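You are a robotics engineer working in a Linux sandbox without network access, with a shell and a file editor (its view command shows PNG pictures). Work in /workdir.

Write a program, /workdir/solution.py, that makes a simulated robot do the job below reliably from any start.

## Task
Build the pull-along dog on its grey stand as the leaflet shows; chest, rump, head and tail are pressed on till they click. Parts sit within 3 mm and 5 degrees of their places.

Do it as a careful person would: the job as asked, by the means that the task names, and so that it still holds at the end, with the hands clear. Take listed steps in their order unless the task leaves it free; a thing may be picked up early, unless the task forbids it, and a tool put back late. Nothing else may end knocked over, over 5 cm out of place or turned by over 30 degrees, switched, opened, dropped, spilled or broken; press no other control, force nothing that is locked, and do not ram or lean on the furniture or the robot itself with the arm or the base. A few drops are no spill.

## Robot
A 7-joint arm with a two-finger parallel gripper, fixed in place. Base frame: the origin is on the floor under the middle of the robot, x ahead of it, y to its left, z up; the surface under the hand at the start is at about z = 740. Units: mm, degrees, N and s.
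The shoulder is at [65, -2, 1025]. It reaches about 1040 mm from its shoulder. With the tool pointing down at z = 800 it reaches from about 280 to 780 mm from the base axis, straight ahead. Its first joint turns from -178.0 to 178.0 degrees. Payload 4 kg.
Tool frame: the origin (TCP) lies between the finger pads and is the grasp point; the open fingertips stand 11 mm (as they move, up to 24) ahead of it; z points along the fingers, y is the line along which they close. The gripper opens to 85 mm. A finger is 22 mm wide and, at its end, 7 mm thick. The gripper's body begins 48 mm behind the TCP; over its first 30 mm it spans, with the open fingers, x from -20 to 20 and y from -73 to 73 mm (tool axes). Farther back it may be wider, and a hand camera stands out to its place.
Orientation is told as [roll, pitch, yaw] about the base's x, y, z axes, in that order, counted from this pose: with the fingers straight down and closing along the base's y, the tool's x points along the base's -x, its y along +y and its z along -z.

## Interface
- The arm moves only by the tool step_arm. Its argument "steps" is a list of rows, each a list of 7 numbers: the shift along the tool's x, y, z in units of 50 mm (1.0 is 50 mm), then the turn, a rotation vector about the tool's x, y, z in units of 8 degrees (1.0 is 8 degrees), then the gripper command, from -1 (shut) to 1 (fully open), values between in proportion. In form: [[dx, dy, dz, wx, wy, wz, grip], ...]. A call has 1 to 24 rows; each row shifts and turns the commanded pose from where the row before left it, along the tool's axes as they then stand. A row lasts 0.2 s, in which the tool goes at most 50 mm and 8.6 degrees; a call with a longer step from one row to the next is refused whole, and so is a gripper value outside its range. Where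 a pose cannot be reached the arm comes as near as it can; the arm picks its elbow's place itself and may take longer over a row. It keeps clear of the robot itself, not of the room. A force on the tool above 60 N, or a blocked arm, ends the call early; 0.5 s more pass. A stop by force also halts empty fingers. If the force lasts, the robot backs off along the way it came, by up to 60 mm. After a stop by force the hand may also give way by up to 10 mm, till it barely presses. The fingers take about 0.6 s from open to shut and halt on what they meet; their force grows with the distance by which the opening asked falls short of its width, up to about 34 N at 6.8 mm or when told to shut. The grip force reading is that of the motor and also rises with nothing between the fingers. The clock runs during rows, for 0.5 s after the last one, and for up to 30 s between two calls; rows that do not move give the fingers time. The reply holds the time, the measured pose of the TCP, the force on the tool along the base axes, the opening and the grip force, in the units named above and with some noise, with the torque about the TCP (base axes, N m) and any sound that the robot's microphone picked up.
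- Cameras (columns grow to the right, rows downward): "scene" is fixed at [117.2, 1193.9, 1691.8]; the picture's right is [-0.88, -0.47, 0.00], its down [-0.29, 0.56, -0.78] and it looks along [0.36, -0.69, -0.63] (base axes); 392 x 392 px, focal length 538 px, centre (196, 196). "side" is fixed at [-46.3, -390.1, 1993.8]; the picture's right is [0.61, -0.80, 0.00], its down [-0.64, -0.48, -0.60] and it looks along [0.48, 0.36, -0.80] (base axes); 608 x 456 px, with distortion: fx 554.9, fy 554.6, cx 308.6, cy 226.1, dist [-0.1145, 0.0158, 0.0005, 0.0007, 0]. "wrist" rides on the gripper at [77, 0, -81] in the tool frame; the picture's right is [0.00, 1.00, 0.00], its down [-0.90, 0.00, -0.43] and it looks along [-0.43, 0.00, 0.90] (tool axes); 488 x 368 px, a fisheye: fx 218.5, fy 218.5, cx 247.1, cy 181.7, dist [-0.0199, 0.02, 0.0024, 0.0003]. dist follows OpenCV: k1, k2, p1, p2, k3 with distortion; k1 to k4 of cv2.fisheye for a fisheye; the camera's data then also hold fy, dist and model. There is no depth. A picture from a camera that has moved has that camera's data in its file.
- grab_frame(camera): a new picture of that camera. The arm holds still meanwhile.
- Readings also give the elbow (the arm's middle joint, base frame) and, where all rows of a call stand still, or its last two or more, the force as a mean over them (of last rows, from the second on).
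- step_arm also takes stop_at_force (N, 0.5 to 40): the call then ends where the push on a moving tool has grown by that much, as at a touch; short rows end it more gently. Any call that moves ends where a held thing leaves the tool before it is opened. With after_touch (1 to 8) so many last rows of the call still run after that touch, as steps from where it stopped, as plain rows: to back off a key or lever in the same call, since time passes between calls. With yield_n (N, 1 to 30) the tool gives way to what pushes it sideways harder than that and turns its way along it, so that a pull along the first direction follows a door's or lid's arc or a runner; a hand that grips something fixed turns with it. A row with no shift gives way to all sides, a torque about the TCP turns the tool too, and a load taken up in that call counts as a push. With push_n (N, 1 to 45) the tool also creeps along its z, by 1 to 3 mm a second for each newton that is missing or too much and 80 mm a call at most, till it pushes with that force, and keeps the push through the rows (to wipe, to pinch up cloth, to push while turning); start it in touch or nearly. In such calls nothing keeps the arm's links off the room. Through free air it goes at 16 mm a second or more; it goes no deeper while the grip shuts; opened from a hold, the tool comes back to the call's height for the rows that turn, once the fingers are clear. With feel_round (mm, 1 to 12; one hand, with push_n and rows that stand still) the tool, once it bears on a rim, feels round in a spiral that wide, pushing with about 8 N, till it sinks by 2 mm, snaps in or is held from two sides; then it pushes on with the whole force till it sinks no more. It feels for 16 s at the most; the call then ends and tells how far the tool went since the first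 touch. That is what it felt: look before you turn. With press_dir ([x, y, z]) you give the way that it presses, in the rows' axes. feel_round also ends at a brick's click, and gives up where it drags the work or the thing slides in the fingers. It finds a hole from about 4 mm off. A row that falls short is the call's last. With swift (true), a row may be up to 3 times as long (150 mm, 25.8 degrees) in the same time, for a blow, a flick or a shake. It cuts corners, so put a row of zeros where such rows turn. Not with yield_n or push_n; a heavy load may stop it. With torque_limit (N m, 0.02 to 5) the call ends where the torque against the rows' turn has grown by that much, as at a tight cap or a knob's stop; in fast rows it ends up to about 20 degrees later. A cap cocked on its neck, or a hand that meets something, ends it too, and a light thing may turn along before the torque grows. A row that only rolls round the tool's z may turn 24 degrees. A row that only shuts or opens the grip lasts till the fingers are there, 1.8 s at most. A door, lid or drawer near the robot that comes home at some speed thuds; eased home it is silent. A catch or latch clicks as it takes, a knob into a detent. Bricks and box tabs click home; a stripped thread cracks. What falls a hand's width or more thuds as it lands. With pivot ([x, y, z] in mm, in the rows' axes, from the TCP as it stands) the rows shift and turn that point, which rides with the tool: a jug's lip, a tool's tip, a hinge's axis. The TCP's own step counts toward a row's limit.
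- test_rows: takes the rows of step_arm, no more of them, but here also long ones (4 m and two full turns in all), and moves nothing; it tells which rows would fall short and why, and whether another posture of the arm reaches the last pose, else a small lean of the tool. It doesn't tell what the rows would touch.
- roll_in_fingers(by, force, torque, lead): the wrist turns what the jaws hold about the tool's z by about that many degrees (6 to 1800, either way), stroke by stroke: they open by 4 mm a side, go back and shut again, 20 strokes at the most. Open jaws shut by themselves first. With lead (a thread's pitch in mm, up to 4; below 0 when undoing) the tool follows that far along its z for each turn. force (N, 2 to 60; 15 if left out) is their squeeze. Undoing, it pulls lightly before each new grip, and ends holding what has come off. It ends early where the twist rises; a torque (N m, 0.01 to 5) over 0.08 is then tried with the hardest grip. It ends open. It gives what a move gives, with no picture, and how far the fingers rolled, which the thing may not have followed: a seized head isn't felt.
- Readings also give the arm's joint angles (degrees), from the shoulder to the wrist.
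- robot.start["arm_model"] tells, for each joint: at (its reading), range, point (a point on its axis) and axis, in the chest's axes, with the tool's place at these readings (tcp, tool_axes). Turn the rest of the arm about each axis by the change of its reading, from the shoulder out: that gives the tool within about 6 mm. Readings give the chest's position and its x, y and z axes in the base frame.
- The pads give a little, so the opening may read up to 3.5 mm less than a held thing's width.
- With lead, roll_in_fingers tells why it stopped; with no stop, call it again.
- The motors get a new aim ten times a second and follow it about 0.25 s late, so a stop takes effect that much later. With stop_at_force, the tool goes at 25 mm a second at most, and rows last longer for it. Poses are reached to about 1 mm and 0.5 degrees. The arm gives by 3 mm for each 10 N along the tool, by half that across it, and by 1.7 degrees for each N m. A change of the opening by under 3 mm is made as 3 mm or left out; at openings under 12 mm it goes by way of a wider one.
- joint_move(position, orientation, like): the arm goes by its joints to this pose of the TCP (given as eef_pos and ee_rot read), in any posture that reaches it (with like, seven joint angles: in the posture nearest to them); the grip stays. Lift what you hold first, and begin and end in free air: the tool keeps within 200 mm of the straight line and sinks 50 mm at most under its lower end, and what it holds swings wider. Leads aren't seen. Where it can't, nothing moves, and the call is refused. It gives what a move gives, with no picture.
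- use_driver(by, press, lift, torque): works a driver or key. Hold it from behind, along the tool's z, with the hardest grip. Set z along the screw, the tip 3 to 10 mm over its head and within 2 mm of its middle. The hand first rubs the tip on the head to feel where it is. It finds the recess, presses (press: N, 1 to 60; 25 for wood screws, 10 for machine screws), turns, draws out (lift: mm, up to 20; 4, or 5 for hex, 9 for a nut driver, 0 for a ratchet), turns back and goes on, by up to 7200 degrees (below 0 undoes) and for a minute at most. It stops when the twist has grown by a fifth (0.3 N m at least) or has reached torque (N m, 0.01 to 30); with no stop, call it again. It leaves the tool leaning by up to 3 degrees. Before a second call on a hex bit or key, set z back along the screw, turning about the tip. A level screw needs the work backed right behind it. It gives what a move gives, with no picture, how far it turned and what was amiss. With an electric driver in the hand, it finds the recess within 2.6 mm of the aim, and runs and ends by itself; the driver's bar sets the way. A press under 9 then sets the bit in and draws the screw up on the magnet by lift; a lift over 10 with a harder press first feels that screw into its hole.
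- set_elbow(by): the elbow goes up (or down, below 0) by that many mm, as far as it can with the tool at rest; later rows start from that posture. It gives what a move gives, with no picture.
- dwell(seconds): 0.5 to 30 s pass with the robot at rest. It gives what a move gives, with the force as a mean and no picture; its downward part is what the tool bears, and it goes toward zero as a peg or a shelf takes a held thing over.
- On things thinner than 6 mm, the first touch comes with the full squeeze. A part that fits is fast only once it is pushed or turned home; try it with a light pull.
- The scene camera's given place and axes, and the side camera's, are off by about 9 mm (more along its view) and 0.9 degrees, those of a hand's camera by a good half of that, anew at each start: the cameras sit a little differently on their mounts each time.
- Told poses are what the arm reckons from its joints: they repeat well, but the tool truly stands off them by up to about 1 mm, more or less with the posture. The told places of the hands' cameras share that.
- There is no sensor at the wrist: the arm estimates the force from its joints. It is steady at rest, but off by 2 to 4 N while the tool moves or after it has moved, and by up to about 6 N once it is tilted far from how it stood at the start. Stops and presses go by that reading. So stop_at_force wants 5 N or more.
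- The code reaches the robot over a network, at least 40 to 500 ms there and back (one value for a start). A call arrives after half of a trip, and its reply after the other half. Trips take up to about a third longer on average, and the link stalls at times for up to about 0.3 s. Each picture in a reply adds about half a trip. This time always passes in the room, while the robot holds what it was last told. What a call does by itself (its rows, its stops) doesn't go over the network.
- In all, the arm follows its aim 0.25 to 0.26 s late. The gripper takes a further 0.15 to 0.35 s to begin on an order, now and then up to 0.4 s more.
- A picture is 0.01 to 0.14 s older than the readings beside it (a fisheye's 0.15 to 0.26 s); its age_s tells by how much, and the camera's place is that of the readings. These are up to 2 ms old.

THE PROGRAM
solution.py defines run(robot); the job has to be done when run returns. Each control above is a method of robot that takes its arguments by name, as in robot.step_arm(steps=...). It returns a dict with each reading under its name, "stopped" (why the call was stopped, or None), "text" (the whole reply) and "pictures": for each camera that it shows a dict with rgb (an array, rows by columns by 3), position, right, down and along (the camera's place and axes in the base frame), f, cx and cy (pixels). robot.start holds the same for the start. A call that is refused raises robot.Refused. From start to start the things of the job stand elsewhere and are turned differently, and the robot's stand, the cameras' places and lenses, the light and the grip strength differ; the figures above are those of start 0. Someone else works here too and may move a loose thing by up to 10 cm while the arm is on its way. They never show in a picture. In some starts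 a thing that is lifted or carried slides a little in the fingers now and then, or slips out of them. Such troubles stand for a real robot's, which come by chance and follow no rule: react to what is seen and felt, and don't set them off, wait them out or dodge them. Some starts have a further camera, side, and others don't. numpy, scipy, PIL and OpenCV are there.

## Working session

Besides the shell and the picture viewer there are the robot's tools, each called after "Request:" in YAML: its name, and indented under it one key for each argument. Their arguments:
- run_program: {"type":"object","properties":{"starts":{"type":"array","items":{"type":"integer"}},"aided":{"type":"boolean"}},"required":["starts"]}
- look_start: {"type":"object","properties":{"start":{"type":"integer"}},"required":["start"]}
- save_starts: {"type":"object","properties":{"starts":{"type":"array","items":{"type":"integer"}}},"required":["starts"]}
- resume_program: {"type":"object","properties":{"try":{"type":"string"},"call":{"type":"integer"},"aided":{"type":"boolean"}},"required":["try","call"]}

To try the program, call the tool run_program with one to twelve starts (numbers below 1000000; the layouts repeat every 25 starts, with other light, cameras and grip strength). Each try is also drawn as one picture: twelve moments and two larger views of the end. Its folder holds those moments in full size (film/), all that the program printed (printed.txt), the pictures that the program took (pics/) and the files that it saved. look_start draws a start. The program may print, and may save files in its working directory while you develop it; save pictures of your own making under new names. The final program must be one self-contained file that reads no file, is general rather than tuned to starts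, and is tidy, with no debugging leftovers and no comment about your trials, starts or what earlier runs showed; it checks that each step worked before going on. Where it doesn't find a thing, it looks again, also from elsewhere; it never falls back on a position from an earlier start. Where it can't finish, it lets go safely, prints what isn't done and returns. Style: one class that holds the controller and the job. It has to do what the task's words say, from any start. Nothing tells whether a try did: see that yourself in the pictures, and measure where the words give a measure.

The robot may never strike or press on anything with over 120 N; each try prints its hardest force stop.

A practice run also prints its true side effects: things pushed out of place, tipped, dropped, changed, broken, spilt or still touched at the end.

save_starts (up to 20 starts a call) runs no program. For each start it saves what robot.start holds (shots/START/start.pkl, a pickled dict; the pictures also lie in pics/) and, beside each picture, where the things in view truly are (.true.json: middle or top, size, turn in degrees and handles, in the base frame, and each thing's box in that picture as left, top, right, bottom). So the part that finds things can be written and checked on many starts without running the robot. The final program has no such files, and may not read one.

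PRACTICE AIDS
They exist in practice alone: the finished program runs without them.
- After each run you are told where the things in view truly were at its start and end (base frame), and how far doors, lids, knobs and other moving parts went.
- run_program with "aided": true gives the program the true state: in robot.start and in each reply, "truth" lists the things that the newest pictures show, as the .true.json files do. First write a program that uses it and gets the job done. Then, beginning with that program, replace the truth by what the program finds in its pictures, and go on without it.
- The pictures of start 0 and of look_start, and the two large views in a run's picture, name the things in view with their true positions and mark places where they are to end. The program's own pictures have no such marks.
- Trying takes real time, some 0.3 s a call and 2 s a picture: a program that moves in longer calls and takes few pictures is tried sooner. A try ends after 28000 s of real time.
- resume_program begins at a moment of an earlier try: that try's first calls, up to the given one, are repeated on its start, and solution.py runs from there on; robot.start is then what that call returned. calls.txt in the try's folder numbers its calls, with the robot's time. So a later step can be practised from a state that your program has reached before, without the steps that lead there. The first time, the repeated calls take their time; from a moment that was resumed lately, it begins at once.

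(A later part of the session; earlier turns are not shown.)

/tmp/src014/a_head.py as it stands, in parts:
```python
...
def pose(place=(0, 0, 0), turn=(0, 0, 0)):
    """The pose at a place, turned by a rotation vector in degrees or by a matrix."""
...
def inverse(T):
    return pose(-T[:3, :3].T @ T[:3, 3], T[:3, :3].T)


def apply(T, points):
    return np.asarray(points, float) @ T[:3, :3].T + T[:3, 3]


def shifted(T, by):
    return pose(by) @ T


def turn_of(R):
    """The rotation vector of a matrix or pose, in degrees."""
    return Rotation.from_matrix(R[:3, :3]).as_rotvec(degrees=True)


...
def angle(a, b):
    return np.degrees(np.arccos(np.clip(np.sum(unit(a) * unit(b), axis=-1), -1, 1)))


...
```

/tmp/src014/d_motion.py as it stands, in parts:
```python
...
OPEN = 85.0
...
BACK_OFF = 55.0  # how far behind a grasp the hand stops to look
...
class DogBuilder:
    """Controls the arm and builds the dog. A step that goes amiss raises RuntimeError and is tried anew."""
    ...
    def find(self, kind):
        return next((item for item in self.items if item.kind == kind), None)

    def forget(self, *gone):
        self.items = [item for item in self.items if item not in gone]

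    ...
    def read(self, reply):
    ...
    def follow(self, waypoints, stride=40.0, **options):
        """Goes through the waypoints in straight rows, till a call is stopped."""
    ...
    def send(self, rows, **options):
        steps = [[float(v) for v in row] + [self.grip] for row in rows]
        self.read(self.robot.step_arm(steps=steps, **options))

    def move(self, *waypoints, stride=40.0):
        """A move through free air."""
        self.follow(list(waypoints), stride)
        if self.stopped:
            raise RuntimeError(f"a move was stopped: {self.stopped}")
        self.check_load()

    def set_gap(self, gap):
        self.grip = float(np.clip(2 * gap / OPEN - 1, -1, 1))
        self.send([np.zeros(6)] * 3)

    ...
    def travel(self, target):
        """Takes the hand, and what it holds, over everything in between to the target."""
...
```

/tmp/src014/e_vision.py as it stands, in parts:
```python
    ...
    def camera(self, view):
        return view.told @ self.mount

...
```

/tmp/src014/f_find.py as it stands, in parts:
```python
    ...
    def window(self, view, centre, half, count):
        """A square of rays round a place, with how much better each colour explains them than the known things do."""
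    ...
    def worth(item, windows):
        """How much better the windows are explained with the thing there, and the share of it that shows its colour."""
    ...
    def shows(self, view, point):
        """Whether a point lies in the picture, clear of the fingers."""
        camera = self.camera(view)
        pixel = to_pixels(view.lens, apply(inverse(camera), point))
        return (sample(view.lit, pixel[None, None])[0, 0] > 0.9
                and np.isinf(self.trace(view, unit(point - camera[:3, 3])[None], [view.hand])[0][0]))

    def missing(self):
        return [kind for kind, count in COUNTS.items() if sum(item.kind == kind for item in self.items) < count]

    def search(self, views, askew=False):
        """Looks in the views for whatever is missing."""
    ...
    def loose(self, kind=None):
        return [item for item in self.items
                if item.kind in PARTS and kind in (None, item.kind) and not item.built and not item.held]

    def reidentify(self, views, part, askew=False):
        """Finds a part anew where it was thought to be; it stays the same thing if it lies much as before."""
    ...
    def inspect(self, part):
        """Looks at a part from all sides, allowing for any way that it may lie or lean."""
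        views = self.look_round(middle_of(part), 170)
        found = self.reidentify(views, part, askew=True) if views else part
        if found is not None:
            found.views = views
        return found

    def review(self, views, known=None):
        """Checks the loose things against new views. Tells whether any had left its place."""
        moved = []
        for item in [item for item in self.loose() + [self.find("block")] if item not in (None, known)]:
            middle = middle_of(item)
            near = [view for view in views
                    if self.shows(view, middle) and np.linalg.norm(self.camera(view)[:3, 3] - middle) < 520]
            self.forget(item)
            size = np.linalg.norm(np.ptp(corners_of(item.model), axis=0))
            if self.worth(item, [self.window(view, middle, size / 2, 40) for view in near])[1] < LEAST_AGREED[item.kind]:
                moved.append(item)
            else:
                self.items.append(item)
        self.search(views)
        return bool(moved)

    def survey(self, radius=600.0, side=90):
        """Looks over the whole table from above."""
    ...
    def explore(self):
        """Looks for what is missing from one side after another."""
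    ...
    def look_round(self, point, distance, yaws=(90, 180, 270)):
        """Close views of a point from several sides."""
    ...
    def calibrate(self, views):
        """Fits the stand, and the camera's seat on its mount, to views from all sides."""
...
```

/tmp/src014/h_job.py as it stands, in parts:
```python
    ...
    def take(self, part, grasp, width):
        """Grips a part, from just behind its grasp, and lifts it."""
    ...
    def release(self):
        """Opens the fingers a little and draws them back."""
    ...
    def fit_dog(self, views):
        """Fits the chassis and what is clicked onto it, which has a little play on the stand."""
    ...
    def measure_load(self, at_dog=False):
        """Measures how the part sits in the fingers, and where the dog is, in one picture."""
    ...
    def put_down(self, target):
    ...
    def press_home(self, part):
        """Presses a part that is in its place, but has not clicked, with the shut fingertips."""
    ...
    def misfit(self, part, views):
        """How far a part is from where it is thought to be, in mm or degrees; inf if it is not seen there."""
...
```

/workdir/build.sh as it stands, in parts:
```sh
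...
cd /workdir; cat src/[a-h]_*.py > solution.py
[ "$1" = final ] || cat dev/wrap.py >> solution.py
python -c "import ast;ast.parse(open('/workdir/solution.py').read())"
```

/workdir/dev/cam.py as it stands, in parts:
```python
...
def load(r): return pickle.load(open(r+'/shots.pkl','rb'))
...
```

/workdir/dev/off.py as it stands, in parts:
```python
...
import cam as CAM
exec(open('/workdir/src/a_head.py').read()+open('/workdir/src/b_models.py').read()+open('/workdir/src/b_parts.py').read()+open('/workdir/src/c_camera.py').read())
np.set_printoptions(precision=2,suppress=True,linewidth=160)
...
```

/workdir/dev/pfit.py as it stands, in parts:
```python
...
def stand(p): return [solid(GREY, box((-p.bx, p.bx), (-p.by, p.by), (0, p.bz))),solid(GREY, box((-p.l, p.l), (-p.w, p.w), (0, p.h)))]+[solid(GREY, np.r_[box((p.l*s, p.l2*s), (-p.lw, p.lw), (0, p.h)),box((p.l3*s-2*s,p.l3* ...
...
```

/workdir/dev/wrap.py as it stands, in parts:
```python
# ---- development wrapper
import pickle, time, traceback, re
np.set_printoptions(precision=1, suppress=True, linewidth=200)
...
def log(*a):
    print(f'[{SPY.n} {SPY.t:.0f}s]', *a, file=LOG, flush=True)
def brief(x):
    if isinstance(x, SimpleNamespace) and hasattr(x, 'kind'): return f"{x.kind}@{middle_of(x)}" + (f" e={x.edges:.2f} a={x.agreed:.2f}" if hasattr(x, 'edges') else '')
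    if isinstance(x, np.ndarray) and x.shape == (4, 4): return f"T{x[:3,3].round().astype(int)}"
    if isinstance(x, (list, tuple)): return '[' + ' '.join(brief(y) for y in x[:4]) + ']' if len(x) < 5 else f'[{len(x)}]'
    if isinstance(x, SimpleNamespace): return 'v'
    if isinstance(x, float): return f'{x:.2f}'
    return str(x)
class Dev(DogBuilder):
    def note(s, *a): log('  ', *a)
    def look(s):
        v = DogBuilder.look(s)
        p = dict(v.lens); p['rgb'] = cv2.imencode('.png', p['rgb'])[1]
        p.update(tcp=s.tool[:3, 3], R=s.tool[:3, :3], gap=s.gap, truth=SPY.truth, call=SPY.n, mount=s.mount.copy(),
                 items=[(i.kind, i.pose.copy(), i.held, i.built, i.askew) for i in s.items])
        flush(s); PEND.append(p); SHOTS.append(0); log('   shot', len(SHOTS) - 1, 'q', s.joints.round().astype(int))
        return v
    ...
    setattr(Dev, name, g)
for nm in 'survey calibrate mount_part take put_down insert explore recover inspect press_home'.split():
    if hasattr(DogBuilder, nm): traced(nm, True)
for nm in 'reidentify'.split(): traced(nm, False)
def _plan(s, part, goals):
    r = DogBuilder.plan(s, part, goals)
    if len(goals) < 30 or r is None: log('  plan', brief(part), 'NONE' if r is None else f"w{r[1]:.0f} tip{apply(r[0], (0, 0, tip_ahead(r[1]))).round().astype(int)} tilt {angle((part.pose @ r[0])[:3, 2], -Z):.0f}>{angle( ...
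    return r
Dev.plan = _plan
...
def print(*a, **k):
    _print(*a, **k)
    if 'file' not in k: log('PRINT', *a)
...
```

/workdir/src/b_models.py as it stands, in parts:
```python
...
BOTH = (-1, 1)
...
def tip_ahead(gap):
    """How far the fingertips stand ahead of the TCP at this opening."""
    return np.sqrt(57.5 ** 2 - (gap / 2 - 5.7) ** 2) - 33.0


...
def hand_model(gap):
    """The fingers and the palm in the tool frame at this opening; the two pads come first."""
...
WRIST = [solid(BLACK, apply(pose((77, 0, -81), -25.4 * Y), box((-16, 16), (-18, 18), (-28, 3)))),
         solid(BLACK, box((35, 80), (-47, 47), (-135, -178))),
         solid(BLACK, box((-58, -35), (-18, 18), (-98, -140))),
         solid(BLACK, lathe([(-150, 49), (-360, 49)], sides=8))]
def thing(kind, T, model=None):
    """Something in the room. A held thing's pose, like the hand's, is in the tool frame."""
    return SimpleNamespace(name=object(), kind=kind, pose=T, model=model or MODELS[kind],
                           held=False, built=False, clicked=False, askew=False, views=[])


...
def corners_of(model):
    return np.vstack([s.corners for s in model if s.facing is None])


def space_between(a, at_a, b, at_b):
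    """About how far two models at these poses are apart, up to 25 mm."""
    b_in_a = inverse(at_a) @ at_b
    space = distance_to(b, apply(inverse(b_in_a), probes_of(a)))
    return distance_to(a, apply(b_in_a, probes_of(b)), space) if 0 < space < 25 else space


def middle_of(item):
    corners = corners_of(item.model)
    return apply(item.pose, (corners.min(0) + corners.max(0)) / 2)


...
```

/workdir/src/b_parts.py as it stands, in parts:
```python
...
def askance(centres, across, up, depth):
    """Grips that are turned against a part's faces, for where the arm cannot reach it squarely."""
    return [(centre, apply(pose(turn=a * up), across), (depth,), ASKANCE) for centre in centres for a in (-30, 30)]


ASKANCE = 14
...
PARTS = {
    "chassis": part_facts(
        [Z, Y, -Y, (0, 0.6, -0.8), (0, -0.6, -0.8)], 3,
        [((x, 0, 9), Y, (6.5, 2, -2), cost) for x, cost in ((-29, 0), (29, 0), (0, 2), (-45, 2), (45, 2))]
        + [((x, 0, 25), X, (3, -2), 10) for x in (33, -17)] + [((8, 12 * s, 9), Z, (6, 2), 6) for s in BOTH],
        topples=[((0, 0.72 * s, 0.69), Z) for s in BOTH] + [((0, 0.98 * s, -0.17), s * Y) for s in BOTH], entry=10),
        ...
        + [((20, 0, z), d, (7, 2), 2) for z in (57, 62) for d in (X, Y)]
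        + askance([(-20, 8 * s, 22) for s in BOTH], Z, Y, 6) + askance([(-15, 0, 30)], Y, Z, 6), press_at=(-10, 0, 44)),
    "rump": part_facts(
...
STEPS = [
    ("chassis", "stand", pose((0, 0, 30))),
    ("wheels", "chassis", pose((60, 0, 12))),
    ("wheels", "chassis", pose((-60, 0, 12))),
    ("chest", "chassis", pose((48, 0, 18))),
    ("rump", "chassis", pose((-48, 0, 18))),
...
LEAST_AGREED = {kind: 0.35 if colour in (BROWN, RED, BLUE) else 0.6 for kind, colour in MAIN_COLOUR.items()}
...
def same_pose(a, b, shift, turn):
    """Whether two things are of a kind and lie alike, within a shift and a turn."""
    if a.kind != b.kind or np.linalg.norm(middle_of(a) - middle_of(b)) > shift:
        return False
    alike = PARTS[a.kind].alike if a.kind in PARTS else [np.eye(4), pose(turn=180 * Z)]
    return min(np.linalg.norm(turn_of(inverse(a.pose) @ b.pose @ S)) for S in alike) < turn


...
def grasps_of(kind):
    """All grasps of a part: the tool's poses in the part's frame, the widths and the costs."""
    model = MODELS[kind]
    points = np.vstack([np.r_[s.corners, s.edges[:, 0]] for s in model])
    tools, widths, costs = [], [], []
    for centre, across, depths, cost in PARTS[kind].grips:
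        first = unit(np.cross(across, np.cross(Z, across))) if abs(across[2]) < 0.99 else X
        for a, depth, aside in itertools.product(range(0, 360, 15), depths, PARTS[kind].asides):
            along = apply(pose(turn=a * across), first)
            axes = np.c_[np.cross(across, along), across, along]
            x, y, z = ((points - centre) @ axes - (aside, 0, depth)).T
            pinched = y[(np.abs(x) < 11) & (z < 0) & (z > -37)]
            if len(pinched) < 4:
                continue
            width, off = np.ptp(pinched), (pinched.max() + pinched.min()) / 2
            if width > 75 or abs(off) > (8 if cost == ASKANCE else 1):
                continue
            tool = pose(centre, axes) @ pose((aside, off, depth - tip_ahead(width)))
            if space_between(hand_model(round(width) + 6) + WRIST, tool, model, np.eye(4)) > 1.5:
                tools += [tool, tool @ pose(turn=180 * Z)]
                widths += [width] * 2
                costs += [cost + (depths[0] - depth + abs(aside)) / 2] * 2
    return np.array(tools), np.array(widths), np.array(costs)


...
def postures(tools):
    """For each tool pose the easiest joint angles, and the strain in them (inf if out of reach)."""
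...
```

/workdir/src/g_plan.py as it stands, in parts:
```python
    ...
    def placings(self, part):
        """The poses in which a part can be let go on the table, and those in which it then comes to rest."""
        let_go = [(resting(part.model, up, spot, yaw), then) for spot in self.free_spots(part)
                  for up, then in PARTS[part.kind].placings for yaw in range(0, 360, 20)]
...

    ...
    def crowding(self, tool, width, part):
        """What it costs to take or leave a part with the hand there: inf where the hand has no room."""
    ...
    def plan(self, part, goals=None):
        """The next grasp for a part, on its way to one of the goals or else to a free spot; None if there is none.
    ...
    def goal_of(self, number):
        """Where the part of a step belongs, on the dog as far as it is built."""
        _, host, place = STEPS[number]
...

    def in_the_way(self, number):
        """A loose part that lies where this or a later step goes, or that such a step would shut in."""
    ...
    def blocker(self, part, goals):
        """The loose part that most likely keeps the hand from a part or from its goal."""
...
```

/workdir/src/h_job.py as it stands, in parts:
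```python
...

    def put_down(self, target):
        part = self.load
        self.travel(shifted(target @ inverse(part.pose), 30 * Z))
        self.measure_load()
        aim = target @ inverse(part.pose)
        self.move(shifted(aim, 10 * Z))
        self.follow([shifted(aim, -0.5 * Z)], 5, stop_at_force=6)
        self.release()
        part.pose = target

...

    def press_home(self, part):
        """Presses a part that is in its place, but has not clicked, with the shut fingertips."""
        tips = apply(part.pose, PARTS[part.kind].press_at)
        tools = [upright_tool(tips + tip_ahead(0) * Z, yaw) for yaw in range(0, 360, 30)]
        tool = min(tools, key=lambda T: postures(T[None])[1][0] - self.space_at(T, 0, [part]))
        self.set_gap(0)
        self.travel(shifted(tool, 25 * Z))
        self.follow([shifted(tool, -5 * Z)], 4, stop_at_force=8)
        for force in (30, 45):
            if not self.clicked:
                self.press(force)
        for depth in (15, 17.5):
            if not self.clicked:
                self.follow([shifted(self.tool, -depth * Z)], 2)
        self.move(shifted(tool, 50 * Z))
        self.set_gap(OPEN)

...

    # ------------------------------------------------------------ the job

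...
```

```bash
cd /workdir; python - <<'E'
import re
def sub(f,a,b,n=1):
    s=open(f).read(); assert s.count(a)>=1,(f,a); assert n!=1 or s.count(a)==1,(f,a,s.count(a)); open(f,'w').write(s.replace(a,b))
sub('src/b_parts.py','askance([(-20, 8 * s, 22) for s in BOTH], Z, Y, 6)','askance([(-30, 10 * s, 22) for s in BOTH], Z, Y, 6)')
sub('src/b_parts.py','hand_model(round(width) + 6) + WRIST','hand_model(round(width) + (10 if cost == ASKANCE else 6)) + WRIST')
sub('src/b_models.py','held=False, built=False, clicked=False, askew=False, views=[])','held=False, built=False, step=None, clicked=False, askew=False, views=[])')
sub('src/f_find.py','''        moved = []
        for item in [item for item in self.loose() + [self.find("block")] if item not in (None, known)]:
            middle = middle_of(item)
            near = [view for view in views
                    if self.shows(view, middle) and np.linalg.norm(self.camera(view)[:3, 3] - middle) < 520]
            self.forget(item)
            size = np.linalg.norm(np.ptp(corners_of(item.model), axis=0))
            if self.worth(item, [self.window(view, middle, size / 2, 40) for view in near])[1] < LEAST_AGREED[item.kind]:
                moved.append(item)
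            else:
                self.items.append(item)
        self.search(views)
        return bool(moved)
''','''        before, doubtful = list(self.items), []
        for item in [item for item in self.loose() + [self.find("block")] if item not in (None, known)]:
            middle = middle_of(item)
            near = [view for view in views
                    if self.shows(view, middle) and np.linalg.norm(self.camera(view)[:3, 3] - middle) < 520]
            self.forget(item)
            size = np.linalg.norm(np.ptp(corners_of(item.model), axis=0))
            agreed = self.worth(item, [self.window(view, middle, size / 2, 40) for view in near])[1]
            self.items += [item] if agreed > LEAST_AGREED[item.kind] else []
            doubtful += [item] if 0.4 < agreed / LEAST_AGREED[item.kind] <= 1 else []
        self.search(views)
        for item in doubtful:
            self.items += [item] if item.kind in self.missing() else []
        return not all(any(same_pose(item, old, 8, 15) for old in before) for item in self.items)
''')
sub('src/f_find.py','Tells whether any had left its place.','Tells whether any has turned up in a new place.')
s=open('src/h_job.py').read()
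a=s.index('    def put_down');
s=s[:a]+'''    def put_down(self, step):
        part = self.load
        self.travel(shifted(step.target @ inverse(part.pose), 30 * Z))
        self.measure_load()
        aim = step.target @ inverse(part.pose)
        self.move(shifted(aim, 10 * Z))
        self.follow([shifted(aim, -0.5 * Z)], 5, stop_at_force=6)
        self.release()
        part.pose = step.rest

    def choose(self, kind):
        """The loose part of a kind that lies nearest to the stand."""
        if not self.loose(kind):
            self.explore()
        if not self.loose(kind):
            raise RuntimeError(f"the {kind} was not found")
        return min(self.loose(kind), key=lambda item: np.linalg.norm(middle_of(item) - self.goal_of(0)[:3, 3]))

    def fetch(self, part, goals=None):
        """Takes a part in a grasp that suits one of the goals, or else a free spot, and gives the plan for it.

        On the way the part is regrasped, and others are cleared away, as needed.
        """
        for _ in range(12):
            part = part if part in self.items else self.choose(part.kind)
            step = self.plan(part, goals)
            if step is None:
                other = goals and self.blocker(part, goals)
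                if not other:
                    self.inspect(part)
                    raise RuntimeError(f"there is no grasp for the {part.kind}")
                self.put_down(self.fetch(other))
                continue
            self.set_gap(OPEN)
            self.travel(part.pose @ step.grasp @ pose(-BACK_OFF * Z))
            before, view = thing(part.kind, part.pose), self.look()
            found = self.reidentify([view] + part.views, part)
            if found is not None and (found.edges < 0.55 or self.setbacks > 1) and not part.views:
                part = self.inspect(found) or part
            elif not self.review([view], found) and found is part and same_pose(part, before, 6, 8):
                self.take(part, step.grasp, step.width)
                if step.last:
                    return step
                self.put_down(step)
            else:
                part = found or part
        raise RuntimeError(f"the {part.kind} could not be brought into a fitting grasp")

    def press(self, force, **options):
        self.send([np.zeros(6)] * 5, push_n=force, press_dir=(-self.tool[2, :3]).tolist(), **options)

    def insert(self, number, spin):
        """Lines the held part up over its place, feels for the opening and pushes the part in."""
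        part, facts = self.load, PARTS[self.load.kind]
        hover, swerve = (facts.entry + 6) * Z, self.goal_of(number)[:3, :3] @ facts.swerve

        def aim(by):
            return shifted(self.goal_of(number) @ spin @ inverse(part.pose), by)

        def proud():
            self.note("proud", (self.tool @ part.pose - self.goal_of(number) @ spin)[:3, 3])
            return (self.tool @ part.pose - self.goal_of(number) @ spin)[2, 3]

        self.travel(aim(hover + swerve + 12 * Z))
        self.clicked = False
        for _ in range(3):
            for _ in range(4):
                self.measure_load(at_dog=True)
                off = inverse(self.tool) @ aim(hover + swerve)
                if np.linalg.norm(off[:3, 3]) < 1.5 and np.linalg.norm(turn_of(off)) < 1.5:
                    break
                self.move(aim(hover + swerve))
            self.follow([aim(hover), aim(-1.5 * Z)], 4, stop_at_force=7)
            if proud() > facts.entry - 4:
                self.press(10, feel_round=4)
            for force in (18, 30, 45) if facts.press_at else (12,):
                if not self.clicked and (facts.press_at or proud() > 2) and proud() < facts.entry - 3:
                    self.press(force)
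            if self.clicked:
                self.press(25)
            self.measure_load()
            if self.clicked or proud() < (facts.entry - 3 if facts.press_at else 3):
                return self.release()
            self.move(shifted(self.tool, (facts.entry + 8 - proud()) * Z), stride=8)
        raise RuntimeError(f"the {part.kind} did not go in")

'''+s[s.index('    def press_home'):s.index('    # ------------------------------------------------------------ the job')]+'''    def check_dog(self):
        """Looks at the dog from all sides. A part that is not held down and has left its place is loose again."""
        views = self.look_round(apply(self.goal_of(0), 40 * Z), 230)
        self.fit_dog(views)
        for part in sorted([item for item in self.items if item.step is not None], key=lambda item: -item.step):
            covered = any(space_between(part.model, shifted(part.pose, 12 * Z), item.model, item.pose) < -1
                          for item in self.items if item.step is not None and item.step > part.step)
            if not part.clicked and not covered and self.misfit(part, views) > 5:
                part.built, part.step = False, None
                self.inspect(part)

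    # ------------------------------------------------------------ the job

    def get_bearings(self):
        """Finds the stand and the parts."""
        if self.find("stand") is None or not self.find("stand").built:
            views = self.survey()
            if self.find("stand") is None:
                raise RuntimeError("the stand was not found")
            self.search(self.calibrate(views), askew=True)

    def steps_left(self):
        return [number for number in range(len(STEPS)) if all(item.step != number for item in self.items)]

    def mount_part(self):
        """Does the first step of the leaflet that is still open."""
        if self.setbacks and len(self.steps_left()) < len(STEPS):
            self.check_dog()
        if set(self.missing()) - {"leaflet"}:
            self.explore()
        number = self.steps_left()[0]
        kind = STEPS[number][0]
        for _ in range(6):
            other = self.in_the_way(number)
            if other is None:
                break
            self.put_down(self.fetch(other))
        goal = self.goal_of(number)
        spin = inverse(goal) @ self.fetch(self.choose(kind), list(goal @ PARTS[kind].alike)).target
        part = self.load
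        self.insert(number, spin)
        part.pose = self.goal_of(number) @ spin
        if not self.clicked and self.misfit(part, [self.look()]) > 5:
            if self.misfit(part, self.look_round(middle_of(part), 190)) > 4:
                self.inspect(part)
                raise RuntimeError(f"the {kind} does not sit right")
        if PARTS[kind].press_at and not self.clicked:
            self.press_home(part)
            if not self.clicked:
                print(f"The {kind} is on, but no click was heard.")
        part.built, part.step, part.clicked = True, number, self.clicked

    def recover(self):
        """After a setback: sets down what is still held, and gets the hand clear."""
        self.read(self.robot.dwell(seconds=1))
        if self.load is not None and self.gap < 3:
            self.forget(self.load)
            self.load = None
        if self.load is None:
            return self.release()
        part = self.load
        self.move(shifted(self.tool, 40 * Z), stride=15)
        let_go, rests = self.placings(part)
        tools = np.array([T @ inverse(part.pose) for T in let_go])
        costs = postures(tools)[1] + (angle(tools[:, :3, 2], -Z) / 22) ** 2
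        for i in np.argsort(costs)[:60]:
            if np.isfinite(costs[i] + self.crowding(tools[i], self.gap, part)):
                return self.put_down(SimpleNamespace(target=let_go[i], rest=rests[i]))
        raise RuntimeError(f"there is no place for the {part.kind}")

    def persist(self, action):
        """Tries something till it works, a few times at most. Tells whether it did."""
        for self.setbacks in range(7):
            try:
                if self.setbacks:
                    self.recover()
                action()
                return True
            except (RuntimeError, self.robot.Refused) as trouble:
                print(f"Setback: {trouble}")
        return False

    def build(self):
        going = self.persist(self.get_bearings)
        for _ in range(2 * len(STEPS)):
            if going and self.steps_left():
                going = self.persist(self.mount_part) and (self.steps_left() or self.persist(self.check_dog))
        if not going:
            self.persist(self.recover)
        self.persist(self.straighten)
        left = [STEPS[number][0] for number in self.steps_left()]
        print(f"Not done: {', '.join(left)}." if left else "The dog is built.")


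def run(robot):
    DogBuilder(robot).build()
'''
open('src/h_job.py','w').write(s)
sub('dev/wrap.py','''def _plan(s, part, goals):
    r = DogBuilder.plan(s, part, goals)
    if len(goals) < 30 or r is None: log('  plan', brief(part), 'NONE' if r is None else f"w{r[1]:.0f} tip{apply(r[0], (0, 0, tip_ahead(r[1]))).round().astype(int)} tilt {angle((part.pose @ r[0])[:3, 2], -Z):.0f}>{angle((r[2] @ r[0])[:3, 2], -Z):.0f} final={r[3]}")
''','''def _plan(s, part, goals=None):
    r = DogBuilder.plan(s, part, goals)
    if sys._getframe(1).f_code.co_name == 'fetch' or r is None: log('  plan', brief(part), 'NONE' if r is None else f"w{r.width:.0f} tip{apply(r.grasp, (0, 0, tip_ahead(r.width))).round().astype(int)} tilt {angle((part.pose @ r.grasp)[:3, 2], -Z):.0f}>{angle((r.target @ r.grasp)[:3, 2], -Z):.0f} final={r.last}", '' if goals else 'ASIDE')
''')
sub('dev/wrap.py','import pickle, time, traceback, re','import pickle, time, traceback, re, sys')
sub('dev/wrap.py','''    def note(s, *a): log('  ', *a)
''','''    def note(s, *a):
        if a[0] == 'held' and SPY.truth:
            m = apply(s.tool, middle_of(s.load)); T = [t for t in SPY.truth if s.load.kind in t['name'] and 'centre' in t]
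            if T: t = min(T, key=lambda t: np.linalg.norm(t['centre'] - m)); a += ('ERR', (m - t['centre']) @ s.tool[:3, :3], 'tilt', t.get('tilt'))
        log('  ', *a)
''')
sub('dev/wrap.py',"explore recover inspect press_home'","explore recover inspect press_home check_dog'")
E
./build.sh; python dev/tplan.py 114 104 107 100; python - <<'E'
import pickle
f=open('/workdir/runs/014_start108/views.pkl','rb')
for i in range(12): c=pickle.load(f)
print(c['truth'][:3])
E
```

```text
114 | chas (clear ear True) 40:0>0 | whee 70:0>0 | whee 70:0>0 | ches 56:45>52 40:60>30 | rump 40:0>0 | coll 38:15>15 | head 40:0>0 | ear 19:47>15 | ear 21:28>28 19:47>15 | tail 18:0>0 t=19
104 | chas 40:15>15 | whee 70:0>0 | whee 70:0>0 | ches 14:45>45 40:0>0 | rump 40:0>0 | coll 38:0>0 | head 57:30>30 40:0>0 | ear 20:2>2 19:47>15 | ear 20:13>13 19:62>0 | tail 18:0>0 t=27
107 | chas 40:0>0 | whee 70:0>0 | whee 70:0>0 | ches 14:0>0 14:45>45 40:0>0 | rump 40:0>0 | coll 38:0>0 | head 57:45>45 40:0>0 | ear 20:2>2 19:47>15 | ear 20:2>2 19:62>0 | tail 18:15>15 t=15
100 | chas (clear chest True) 40:0>0 | whee 70:0>0 | whee 70:30>0 | ches 14:30>60 40:0>0 | rump 40:0>0 | coll 38:60>60 38:0>0 | head 40:15>15 | ear 20:2>2 19:47>15 | ear 20:2>2 19:62>0 | tail 18:0>0 t=20
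[{'name': 'toy chassis', 'centre': [651.0, 54.0, 801.0], 'size': [208.0, 40.0, 30.0], 'yaw': -90.0, 'tilt': 0, 'foot_top_z': [785.0, 817.0]}, {'name': 'pair of toy wheels', 'centre': [721.0, 206.0, 762.0], 'size': [44.0, 44.0, 70.0], 'yaw': -108.0, 'tilt': 90, 'foot_top_z': [737.0, 787.0]}, {'name': 'pair of toy wheels', 'centre': [667.0, 361.0, 762.0], 'size': [44.0, 44.0, 70.0], 'yaw': -104.0, 'tilt': 90, 'foot_top_z': [737.0, 787.0]}]
```

Request:
run_program:
  starts: [114,115,119,109]
  aided: true

```text
start 114: the program ran to its end; ended at 1291 s after 740 calls; force stops 0; side effects: none; picture: runs/015_start114/film.png
truly, at the start (base frame, mm): toy chassis middle [439.0, 150.0, 755.0], turned 89.0 degrees; pair of toy wheels middle [722.0, 222.0, 762.0], turned -92.0 degrees; pair of toy wheels middle [567.0, 189.0, 762.0], turned -80.0 degrees; toy collar middle [743.0, 320.0, 745.0], turned -130.0 degrees; toy ear middle [740.0, -262.0, 746.0], turned 174.0 degrees; toy ear middle [553.0, 8.0, 747.0], turned 154.0 degrees; toy dog chest middle [768.0, -453.0, 760.0], turned 82.0 degrees; spotted toy rump middle [447.0, -219.0, 762.0], turned -169.0 degrees; toy dog head middle [581.0, -135.0, 761.0], turned 168.0 degrees; toy tail middle [570.0, -425.0, 811.0], turned -99.0 degrees
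truly, at the end (base frame, mm): toy chassis middle [600.0, 53.0, 785.0], turned -90.0 degrees; pair of toy wheels middle [601.0, -16.0, 782.0], turned -90.0 degrees; pair of toy wheels middle [601.0, 104.0, 782.0], turned -90.0 degrees; toy collar middle [600.0, 112.0, 837.0], turned -24.0 degrees; toy ear middle [615.0, 109.0, 870.0], turned 90.0 degrees; toy ear middle [585.0, 108.0, 870.0], turned -88.0 degrees; toy dog chest middle [600.0, 92.0, 823.0], turned -90.0 degrees; spotted toy rump middle [600.0, -4.0, 810.0], turned -90.0 degrees; toy dog head middle [600.0, 133.0, 863.0], turned -89.0 degrees; toy tail middle [600.0, -22.0, 853.0], turned 118.0 degrees; pull-along dog leaflet middle [892.0, 38.0, 873.0], turned -89.0 degrees
Setback: the chest is not rightly between the fingers
Setback: the ear is not rightly between the fingers
Setback: the ear did not go in
Setback: there is no grasp for the ear
The dog is built.

start 115: the program ran to its end; ended at 925 s after 477 calls; force stops 0; side effects: none; picture: runs/015_start115/film.png
truly, at the start (base frame, mm): toy chassis middle [552.0, 455.0, 755.0], turned 91.0 degrees; pair of toy wheels middle [711.0, 158.0, 762.0], turned -98.0 degrees; pair of toy wheels middle [642.0, 245.0, 762.0], turned -119.0 degrees; toy collar middle [542.0, 242.0, 745.0], turned -105.0 degrees; toy ear middle [681.0, 23.0, 767.0], turned 27.0 degrees; toy ear middle [756.0, -156.0, 746.0], turned -23.0 degrees; toy dog chest middle [394.0, -226.0, 760.0], turned -146.0 degrees; spotted toy rump middle [699.0, -387.0, 762.0], turned 107.0 degrees; toy dog head middle [626.0, -163.0, 761.0], turned -6.0 degrees; toy tail middle [790.0, -367.0, 811.0], turned -84.0 degrees
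truly, at the end (base frame, mm): toy chassis middle [650.0, 54.0, 785.0], turned -90.0 degrees; pair of toy wheels middle [650.0, -15.0, 782.0], turned -90.0 degrees; pair of toy wheels middle [651.0, 105.0, 782.0], turned -90.0 degrees; toy collar middle [650.0, 114.0, 837.0], turned 135.0 degrees; toy ear middle [635.0, 109.0, 870.0], turned -89.0 degrees; toy ear middle [665.0, 109.0, 870.0], turned 91.0 degrees; toy dog chest middle [650.0, 93.0, 823.0], turned -90.0 degrees; spotted toy rump middle [651.0, -3.0, 810.0], turned -90.0 degrees; toy dog head middle [650.0, 134.0, 863.0], turned -90.0 degrees; toy tail middle [651.0, -21.0, 853.0], turned 40.0 degrees
Setback: there is no grasp for the ear
The dog is built.

start 119: the program ran to its end; ended at 1225 s after 651 calls; force stops 0; side effects: pup tail is still touched; picture: runs/015_start119/film.png
truly, at the start (base frame, mm): toy chassis middle [454.0, -102.0, 755.0], turned 72.0 degrees; pair of toy wheels middle [701.0, -112.0, 762.0], turned -63.0 degrees; pair of toy wheels middle [718.0, 94.0, 762.0], turned -59.0 degrees; toy collar middle [636.0, 224.0, 745.0], turned 47.0 degrees; toy ear middle [626.0, -506.0, 746.0], turned -71.0 degrees; toy ear middle [584.0, -263.0, 768.0], turned -82.0 degrees; toy dog chest middle [525.0, -473.0, 760.0], turned 173.0 degrees; spotted toy rump middle [480.0, -330.0, 762.0], turned -39.0 degrees; toy dog head middle [728.0, -260.0, 761.0], turned -36.0 degrees; toy tail middle [759.0, -506.0, 811.0], turned -93.0 degrees
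truly, at the end (base frame, mm): toy chassis middle [600.0, -197.0, 785.0], turned -90.0 degrees; pair of toy wheels middle [601.0, -145.0, 782.0], turned -90.0 degrees; pair of toy wheels middle [601.0, -266.0, 782.0], turned -90.0 degrees; toy collar middle [602.0, -138.0, 837.0], turned -43.0 degrees; toy ear middle [585.0, -142.0, 870.0], turned -90.0 degrees; toy ear middle [616.0, -141.0, 870.0], turned 90.0 degrees; toy dog chest middle [601.0, -158.0, 823.0], turned -90.0 degrees; spotted toy rump middle [600.0, -254.0, 810.0], turned -90.0 degrees; toy dog head middle [601.0, -117.0, 863.0], turned -90.0 degrees; toy tail middle [578.0, -276.0, 1175.0], turned 177.0 degrees
Setback: there is no grasp for the ear
Setback: a move was stopped: stopped in row 21: the held thing left the tool; the commanded pose is now the measured one
Setback: a move was stopped: stopped in row 22: the held thing left the tool; the commanded pose is now the measured one
Setback: the tail slipped out of the fingers
Setback: the tail slipped out of the fingers
Setback: the tail slipped out of the fingers
Setback: the tail slipped out of the fingers
Setback: the tail slipped out of the fingers
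Setback: the tail slipped out of the fingers
Setback: the tail slipped out of the fingers
Setback: the tail slipped out of the fingers
Setback: the tail slipped out of the fingers
Setback: the tail slipped out of the fingers
Setback: the tail slipped out of the fingers
Setback: the tail slipped out of the fingers
Setback: the tail slipped out of the fingers
Setback: the tail slipped out of the fingers
Setback: the tail slipped out of the fingers
Setback: the tail slipped out of the fingers
Setback: the tail slipped out of the fingers
Setback: the tail slipped out of the fingers
Setback: the tail slipped out of the fingers
Setback: the tail slipped out of the fingers
Setback: the tail slipped out of the fingers
Not done: tail.

start 109: the program ran to its end; ended at 1121 s after 662 calls; force stops 0; side effects: none; picture: runs/015_start109/film.png
truly, at the start (base frame, mm): toy chassis middle [521.0, 280.0, 755.0], turned 75.0 degrees; pair of toy wheels middle [656.0, 199.0, 762.0], turned -96.0 degrees; pair of toy wheels middle [649.0, 421.0, 762.0], turned -98.0 degrees; toy collar middle [518.0, 545.0, 745.0], turned 156.0 degrees; toy ear middle [751.0, -184.0, 746.0], turned -101.0 degrees; toy ear middle [700.0, -178.0, 746.0], turned -117.0 degrees; toy dog chest middle [500.0, -48.0, 760.0], turned -83.0 degrees; spotted toy rump middle [405.0, -251.0, 762.0], turned 72.0 degrees; toy dog head middle [509.0, 103.0, 761.0], turned 131.0 degrees; toy tail middle [610.0, -367.0, 811.0], turned -116.0 degrees; peg block middle [632.0, -322.0, 765.0], turned -116.0 degrees
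truly, at the end (base frame, mm): toy chassis middle [600.0, 104.0, 785.0], turned -90.0 degrees; pair of toy wheels middle [600.0, 34.0, 782.0], turned -90.0 degrees; pair of toy wheels middle [601.0, 155.0, 782.0], turned -90.0 degrees; toy collar middle [601.0, 163.0, 837.0], turned 78.0 degrees; toy ear middle [616.0, 159.0, 870.0], turned 90.0 degrees; toy ear middle [585.0, 158.0, 870.0], turned -89.0 degrees; toy dog chest middle [600.0, 143.0, 823.0], turned -90.0 degrees; spotted toy rump middle [600.0, 47.0, 810.0], turned -90.0 degrees; toy dog head middle [600.0, 183.0, 863.0], turned -89.0 degrees; toy tail middle [600.0, 29.0, 853.0], turned -92.0 degrees; pull-along dog leaflet middle [861.0, 117.0, 873.0], turned -88.0 degrees
Setback: a move was stopped: stopped in row 1: the held thing left the tool; the commanded pose is now the measured one
Setback: a move was stopped: stopped in row 12: the held thing left the tool; the commanded pose is now the measured one
The dog is built.
```

```bash
cd /workdir; grep -n "" runs/015_start119/log.txt | sed -n '/mount_part/,$p' | grep -v shot | tail -n 75 | head -n 55 | cut -c1-230; echo; grep -h "held" runs/015_start*/log.txt | grep ERR | awk '{print}' | wc -l
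```

```text
305:[580 1096s]    proud [-0.3  0.  -0.1]
307:[585 1103s]    seat [0.3 0.3 0.4] [-0.9 -0.5  1.9] 0.77
308:[585 1103s] mount_part
309:[585 1103s]   plan tail@[ 759.1 -505.8  811.1] e=0.97 a=0.68 w18 tip[-2 -3 40] tilt 30>30 final=True 
311:[590 1112s]   reidentify [v] tail@[ 760.1 -506.4  811. ] e=0.95 a=0.84 -> tail@[ 760.1 -506.4  811. ] e=0.95 a=0.84 0.2s
312:[590 1112s] take tail@[ 760.1 -506.4  811. ] e=0.95 a=0.84 T[ 4  7 61] 17.65
314:[597 1123s]    held [-0.9  0.3 -0.4] [ 0.2 -0.7  0.1] 0.64 ERR [ 0.4 -0.1  0.2] tilt 1
315:[597 1123s] insert 9 T[0 0 0]
317:[602 1134s]    held [-2.5  0.2 -0.1] [ 0.2 -1.4  0.1] 0.68 ERR [-0.8  0.4  0.5] tilt 1
319:[605 1138s]    held [-0.8 -0.   0.1] [ 0.  -0.5 -0. ] 0.73 ERR [-2.1  0.7  1.3] tilt 2
320:[606 1140s]     step_arm6 {'stop_at_force': 7} p=[604.1, -264.4, 903.4] F=[0.0, 1.3, 0.3] gap=17.7 gf=33.2 stopped in row 6: TOUCH
321:[606 1140s]    proud [ 0.5 -0.2 11. ]
322:[607 1158s]     step_arm5 {'push_n': 10, 'press_dir': [-0.54, -0.01, 0.84], 'feel_round': 4} p=[605.4, -269.9, 898.9] F=[0.5, 4.1, 6.5] gap=17.7 gf=33.0 the tool went since the first touch: [1.3, -5.2, -4.4]
323:[607 1158s]    proud [ 2.1 -5.8  6.4]
324:[608 1160s]     step_arm5 {'push_n': 18, 'press_dir': [-0.54, -0.01, 0.84]} p=[605.6, -270.5, 898.6] F=[-0.7, 4.2, 17.4] gap=17.7 gf=32.9 
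325:[608 1160s]    proud [ 2.5 -6.8  6.2]
326:[609 1162s]     step_arm5 {'push_n': 30, 'press_dir': [-0.54, -0.0, 0.84]} p=[606.3, -271.5, 884.2] F=[0.3, 1.2, 19.9] gap=17.2 gf=32.1 
327:[609 1162s]    proud [ 3.2 -8.  -8.2]
328:[610 1164s]     step_arm5 {'push_n': 45, 'press_dir': [-0.55, 0.0, 0.84]} p=[605.8, -267.3, 872.7] F=[-6.2, 10.0, 42.1] gap=8.7 gf=32.7 
330:[612 1165s] PRINT Setback: the tail slipped out of the fingers
331:[612 1165s] recover
332:[614 1169s] PRINT Setback: the tail slipped out of the fingers
333:[614 1169s] recover
334:[616 1172s] PRINT Setback: the tail slipped out of the fingers
335:[616 1172s] recover
336:[618 1175s] PRINT Setback: the tail slipped out of the fingers
337:[618 1175s] recover
338:[620 1179s] PRINT Setback: the tail slipped out of the fingers
339:[620 1179s] recover
340:[622 1182s] PRINT Setback: the tail slipped out of the fingers
341:[622 1182s] recover
342:[624 1185s] PRINT Setback: the tail slipped out of the fingers
343:[624 1185s] recover
344:[626 1189s]     step_arm3 {} p=[601.2, -268.7, 1116.8] F=[0.7, 3.3, -3.3] gap=8.7 gf=32.9 out of reach, approached as far as the arm can: row 3 (row 3: joint 6 at its end (1 is at the shoulder); short by 8.0 mm and 0.0 degrees
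345:[626 1189s] PRINT Setback: the tail slipped out of the fingers
346:[626 1189s] recover
347:[628 1192s]     step_arm3 {} p=[599.4, -268.5, 1122.6] F=[0.3, 3.5, -3.1] gap=8.7 gf=32.9 out of reach, approached as far as the arm can: row 1 (row 1: joint 6 at its end (1 is at the shoulder); short by 8.0 mm and 0.0 degrees
348:[628 1192s] PRINT Setback: the tail slipped out of the fingers
349:[628 1192s] recover
350:[630 1195s]     step_arm3 {} p=[598.1, -269.3, 1126.9] F=[0.3, 3.4, -2.7] gap=8.7 gf=32.8 out of reach, approached as far as the arm can: row 1 (row 1: joint 6 at its end (1 is at the shoulder); short by 8.0 mm and 0.0 degrees
351:[630 1195s] PRINT Setback: the tail slipped out of the fingers
352:[630 1195s] recover
353:[632 1198s]     step_arm3 {} p=[596.6, -268.2, 1133.5] F=[1.3, 2.7, -4.0] gap=8.7 gf=33.1 out of reach, approached as far as the arm can: row 1 (row 1: joint 6 at its end (1 is at the shoulder); short by 8.0 mm and 0.0 degrees
354:[632 1198s] PRINT Setback: the tail slipped out of the fingers
355:[632 1198s] recover
356:[634 1201s]     step_arm3 {} p=[595.0, -268.9, 1138.1] F=[0.8, 3.7, -2.7] gap=8.7 gf=32.4 out of reach, approached as far as the arm can: row 1 (row 1: joint 6 at its end (1 is at the shoulder); short by 8.0 mm and 0.0 degrees
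357:[634 1201s] PRINT Setback: the tail slipped out of the fingers
358:[634 1201s] recover
359:[636 1204s]     step_arm3 {} p=[593.0, -267.7, 1144.9] F=[0.0, 4.3, -3.5] gap=8.7 gf=32.8 out of reach, approached as far as the arm can: row 1 (row 1: joint 6 at its end (1 is at the shoulder); short by 8.0 mm and 0.0 degrees
360:[636 1204s] PRINT Setback: the tail slipped out of the fingers
361:[636 1204s] recover
362:[638 1207s]     step_arm3 {} p=[592.0, -268.1, 1150.0] F=[0.9, 3.3, -2.1] gap=8.7 gf=33.0 out of reach, approached as far as the arm can: row 1 (row 1: joint 6 at its end (1 is at the shoulder); short by 8.0 mm and 0.0 degrees
363:[638 1207s] PRINT Setback: the tail slipped out of the fingers
364:[639 1208s] PRINT Setback: the tail slipped out of the fingers
365:[639 1208s] recover

226
```

```bash
cd /workdir; sed -n 296,319p runs/015_start119/log.txt | grep shot; grep -n -A3 "Setback" runs/015_start1{14,15,09}/log.txt | grep -v shot| cut -c1-200 | head -50; cat > dev/errs.py <<'E'
import sys,re,glob,numpy as np
# python dev/errs.py RUN [thresh] : in-hand measurements that moved a lot or are off the truth
th=float(sys.argv[2]) if len(sys.argv)>2 else 2.5
for f in sorted(glob.glob(f'/workdir/runs/{sys.argv[1]}*/log.txt')):
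    kind=None;shot=None
    for l in open(f):
        if m:=re.search(r'\] take (\w+)',l): kind=m[1]
        if m:=re.search(r'shot (\d+)',l): shot=m[1]
        if ' held [' in l:
            v=[np.array(x.split(),float) for x in re.findall(r'\[([-\d. ]+)\]',l)]
            e=float(re.search(r'\] ([\d.]+)( ERR|$)',l.split('held')[1].strip())[1])
            if np.linalg.norm(v[0])>th+1 or np.linalg.norm(v[1])>2*th or (len(v)>2 and np.linalg.norm(v[2])>th) or e<.35: print(f.split('/')[-2],kind,shot,l.split('held')[1].strip())
E
python dev/errs.py 015
```

```text
[574 1088s]    shot 104 q [  3  44  36  66 -25  77  30]
[577 1091s]    shot 105 q [  4  43  36  72 -26  71  32]
[580 1096s]    shot 106 q [  4  43  35  74 -26  68  32]
[585 1103s]    shot 107 q [  3  40  35  70 -23  75  31]
[590 1112s]    shot 108 q [-26  62  35  44 -41  52  21]
[597 1123s]    shot 109 q [-29  68  35  30 -40  58  17]
[602 1134s]    shot 110 q [ 10  64  66  54 -25  85 -84]
[605 1138s]    shot 111 q [ 11  65  66  55 -24  84 -85]
runs/015_start114/log.txt:84:[152 255s] PRINT Setback: the chest is not rightly between the fingers
runs/015_start114/log.txt-85-[152 255s] recover
runs/015_start114/log.txt-86-[156 261s] mount_part
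runs/015_start114/log.txt-87-[156 261s] check_dog
--
runs/015_start114/log.txt:188:[328 551s] PRINT Setback: the ear is not rightly between the fingers
runs/015_start114/log.txt-189-[328 551s] recover
runs/015_start114/log.txt-190-[332 558s] mount_part
runs/015_start114/log.txt-191-[332 558s] check_dog
--
runs/015_start114/log.txt:250:[413 697s] PRINT Setback: the ear did not go in
runs/015_start114/log.txt-251-[413 697s] recover
runs/015_start114/log.txt-252-[415 700s] put_down v
--
runs/015_start114/log.txt:309:[558 963s] PRINT Setback: there is no grasp for the ear
runs/015_start114/log.txt-310-[558 963s] recover
runs/015_start114/log.txt-311-[562 972s] mount_part
runs/015_start114/log.txt-312-[562 972s] check_dog
--
runs/015_start115/log.txt:30:[73 154s] PRINT Setback: there is no grasp for the ear
runs/015_start115/log.txt-31-[73 154s] recover
runs/015_start115/log.txt-32-[77 164s] mount_part
runs/015_start115/log.txt-33-[77 164s]   plan ear@[680.8  23.1 765.2] e=0.58 a=0.82 w20 tip[0 1 1] tilt 8>47 final=True ASIDE
--
runs/015_start109/log.txt:238:[439 726s] PRINT Setback: a move was stopped: stopped in row 1: the held thing left the tool; the commanded pose is now the measured one
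runs/015_start109/log.txt-239-[439 726s] recover
runs/015_start109/log.txt-240-[443 733s] mount_part
runs/015_start109/log.txt-241-[443 733s] check_dog
--
runs/015_start109/log.txt:275:[527 884s] PRINT Setback: a move was stopped: stopped in row 12: the held thing left the tool; the commanded pose is now the measured one
runs/015_start109/log.txt-276-[527 884s] recover
runs/015_start109/log.txt-277-[531 890s] mount_part
runs/015_start109/log.txt-278-[531 890s] check_dog
015_start109 chest 40 [-0.2 -0.1 -1.2] [-0.1  0.4  0.1] 0.71 ERR [-2.5 -0.5  0.8] tilt 0
015_start109 rump 42 [-1.1  0.1  1.4] [-0.1  0.  -0.1] 0.8 ERR [-2.8  0.7  1.5] tilt 0
015_start109 rump 43 [ 1.4 -0.1 -0. ] [-0.2 -0.1 -0.2] 0.75 ERR [-1.7  0.1  2.2] tilt 0
015_start109 rump 45 [-1.4  0.2 -0.5] [ 0.1 -1.4 -0.1] 0.76 ERR [-2.5  0.   1.3] tilt 0
015_start109 ear 68 [-0.4  0.2 -0.1] [0.1 0.1 0. ] 0.6 ERR [-2.3  0.7  1.4] tilt 60
015_start109 ear 74 [-0.9  0.1 -0.2] [-0.   0.6  0. ] 0.25 ERR [-0.3 -3.2 -0.1] tilt 64
015_start109 ear 75 [-0.4  0.1 -0.2] [-0.   0.9  0.1] 0.39 ERR [-1.8 -3.  -0.8] tilt 64
015_start109 ear 77 [1.6 0.  0.1] [ 0.1 -0.7  0. ] 0.32 ERR [ 1.2  1.8 -0.9] tilt 63
015_start109 ear 87 [ 1.5 -0.2  0.6] [-0.2 -1.  -0.3] 0.67 ERR [ 4.7 -0.8 -3.5] tilt 97
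015_start109 ear 88 [-1.3  0.5 -0.3] [-0.1  0.1 -0.3] 0.71 ERR [ 4.   0.5 -3.5] tilt 20
015_start109 ear 108 [ 0.4 -0.   0.1] [-0.   0.4  0. ] 0.33 ERR [-0.2 -0.9 -1.2] tilt 1
015_start109 tail 114 [-3.5 -0.5 -0.6] [ 0.3  0.7 -0. ] 0.61 ERR [-3.7  0.6  5.1] tilt 3
015_start114 ear 9 [-1.7 -0.3  0.2] [-0.  -1.4 -0.1] 0.41 ERR [-3.6 -0.1  1.3] tilt 74
015_start114 ear 10 [0.6 0.2 0.7] [ 0.  -1.7  0.1] 0.51 ERR [-2.8  0.5  1.4] tilt 73
015_start114 chest 35 [-0.1 -0.6  0.6] [-0.1  0.1  0.1] 0.68 ERR [-1.  -0.1  2.8] tilt 90
015_start114 chest 36 [0.1 0.6 0.2] [ 0.1 -0.1  0.2] 0.72 ERR [-0.7  0.4  2.8] tilt 90
015_start114 chest 38 [-0.5 -1.2  1.1] [-0.4 -0.3 -0.1] 0.68 ERR [-0.7 -0.1  2.5] tilt 90
015_start114 chest 39 [-0.5  0.2  0.5] [0.2 0.5 0.3] 0.61 ERR [-1.3 -0.2  3.3] tilt 1
015_start114 chest 40 [ 0.3 -0.1 -0. ] [ 0.1  0.  -0.1] 0.64 ERR [-0.4 -0.6  3.7] tilt 0
015_start114 chest 41 [ 1.  -0.1 -0.9] [-0.1  0.7 -0. ] 0.55 ERR [-0.2  0.2  2.7] tilt 0
015_start114 ear 69 [ 0.1 -0.1  0.1] [-0.  -0.1 -0.1] 0.48 ERR [ 3.3  3.  -1.3] tilt 70
015_start114 ear 70 [1.6 0.1 0.2] [ 0.1 -0.6 -0. ] 0.41 ERR [ 4.2  2.8 -1.1] tilt 12
015_start114 ear 71 [ 0.1 -0.1 -0. ] [-0.  0. -0.] 0.48 ERR [ 4.6  2.4 -0.4] tilt 12
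015_start114 ear 72 [-0.2  0.   0. ] [ 0.   0.1 -0. ] 0.41 ERR [ 2.1  2.5 -0.9] tilt 8
015_start114 ear 73 [0.3 0.1 0.1] [ 0.1 -0.2 -0. ] 0.5 ERR [ 2.4  1.4 -0.5] tilt 7
015_start114 ear 74 [-0.1  0.  -0. ] [ 0.  0. -0.] 0.42 ERR [ 2.5  2.1 -1.3] tilt 7
015_start114 ear 75 [-0.1 -0.1  0. ] [-0.   0.1 -0. ] 0.36 ERR [ 2.1  1.4 -1.5] tilt 7
015_start114 ear 76 [-0.3  0.  -0. ] [ 0.   0.1 -0. ] 0.39 ERR [ 1.6  1.9 -1.3] tilt 7
015_start114 ear 77 [ 0.4 -0.   0. ] [ 0.  -0.1 -0. ] 0.34 ERR [ 1.3  1.5 -0.6] tilt 7
015_start114 ear 78 [-0.1 -0.  -0. ] [ 0.   0.1 -0. ] 0.33 ERR [ 1.1  1.3 -1.2] tilt 7
015_start114 ear 115 [0.9 0.4 0. ] [ 0.1 -0.2  0. ] 0.24 ERR [ 0.5 -2.7 -0.4] tilt 64
015_start114 ear 116 [-0.  0. -0.] [-0.   0.2  0. ] 0.17 ERR [ 1.1 -2.6 -0.1] tilt 7
015_start114 ear 117 [-0.6 -0.1 -0.1] [-0.1  0.7  0. ] 0.17 ERR [ 0.2 -2.9  0. ] tilt 7
015_start114 ear 118 [ 0.3  0.  -0. ] [-0.   0.6  0. ] 0.22 ERR [ 1.6 -3.  -0.3] tilt 5
015_start114 tail 133 [-3.2 -0.  -0.5] [0.1 0.3 0. ] 0.31 ERR [-3.5  1.   5. ] tilt 2
015_start115 chest 37 [ 0.5  0.4 -0.2] [-0.1  0.1 -0. ] 0.73 ERR [ 1.1 -0.2  2.4] tilt 90
015_start115 chest 40 [-1.1  0.3 -0.3] [-0.   0.4 -0.1] 0.65 ERR [-1.5  0.1  2.1] tilt 0
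015_start115 chest 43 [0.3 1.3 0.6] [-0.3  0.3  0.2] 0.71 ERR [0.1 1.5 2.4] tilt 0
015_start115 chest 44 [-0.1  0.1 -0.4] [-0.  -0.6 -0.2] 0.7 ERR [0.  1.4 2.3] tilt 0
015_start115 chest 45 [-1.1  0.2 -3.7] [-0.1 -1.1  0.1] 0.61 ERR [0.6 1.4 2.6] tilt 0
015_start115 rump 49 [ 0.9 -0.2  1.1] [-0.1  1.3 -0.3] 0.75 ERR [0.3 1.3 2.2] tilt 1
015_start115 head 61 [ 0.9  0.  -4. ] [-0.2 -0.5  0.3] 0.71 ERR [-0.9 -0.3  1. ] tilt 1
015_start115 ear 63 [1.2 0.6 0.4] [ 0.2 -0.7  0.1] 0.3 ERR [-0.1 -1.3  0. ] tilt 69
015_start115 ear 74 [ 1.7 -0.1  0.4] [-0.1 -1.2  0. ] 0.63 ERR [ 2.4 -0.7  2. ] tilt 2
015_start115 ear 75 [-1.3  0.   0.2] [ 0.  -0.5  0. ] 0.64 ERR [ 1.2 -0.2  2.2] tilt 2
015_start115 ear 76 [1.2 0.1 0.3] [-0.   0.2  0.1] 0.69 ERR [ 2.1 -1.   2.4] tilt 3
015_start115 ear 77 [-0.8 -0.1 -0.1] [-0.1 -0.6 -0.1] 0.56 ERR [ 1.4 -0.   2.9] tilt 3
015_start115 tail 83 [-0.5  0.1 -0.1] [ 0.1 -0.2  0. ] 0.53 ERR [-8.   0.6 13.5] tilt 2
015_start119 ear 60 [ 0.2 -0.1  0.3] [-0.  -0.1 -0.1] 0.63 ERR [ 2.3 -1.  -2.3] tilt 62
015_start119 ear 87 [ 0.9  0.3 -0.3] [0.  0.1 0.1] 0.36 ERR [ 1.2 -2.5 -0.1] tilt 65
015_start119 ear 88 [ 0.2  0.4 -0.2] [0.1 0.2 0.1] 0.32 ERR [ 1.7 -2.3 -1. ] tilt 64
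015_start119 tail 111 [-0.8 -0.   0.1] [ 0.  -0.5 -0. ] 0.73 ERR [-2.1  0.7  1.3] tilt 2
```

```bash
cd /workdir; python dev/show.py 015_start119 109:held 110:tail,rump 111:tail,rump 111r 111:held 110r
```

```text
(no output)
```

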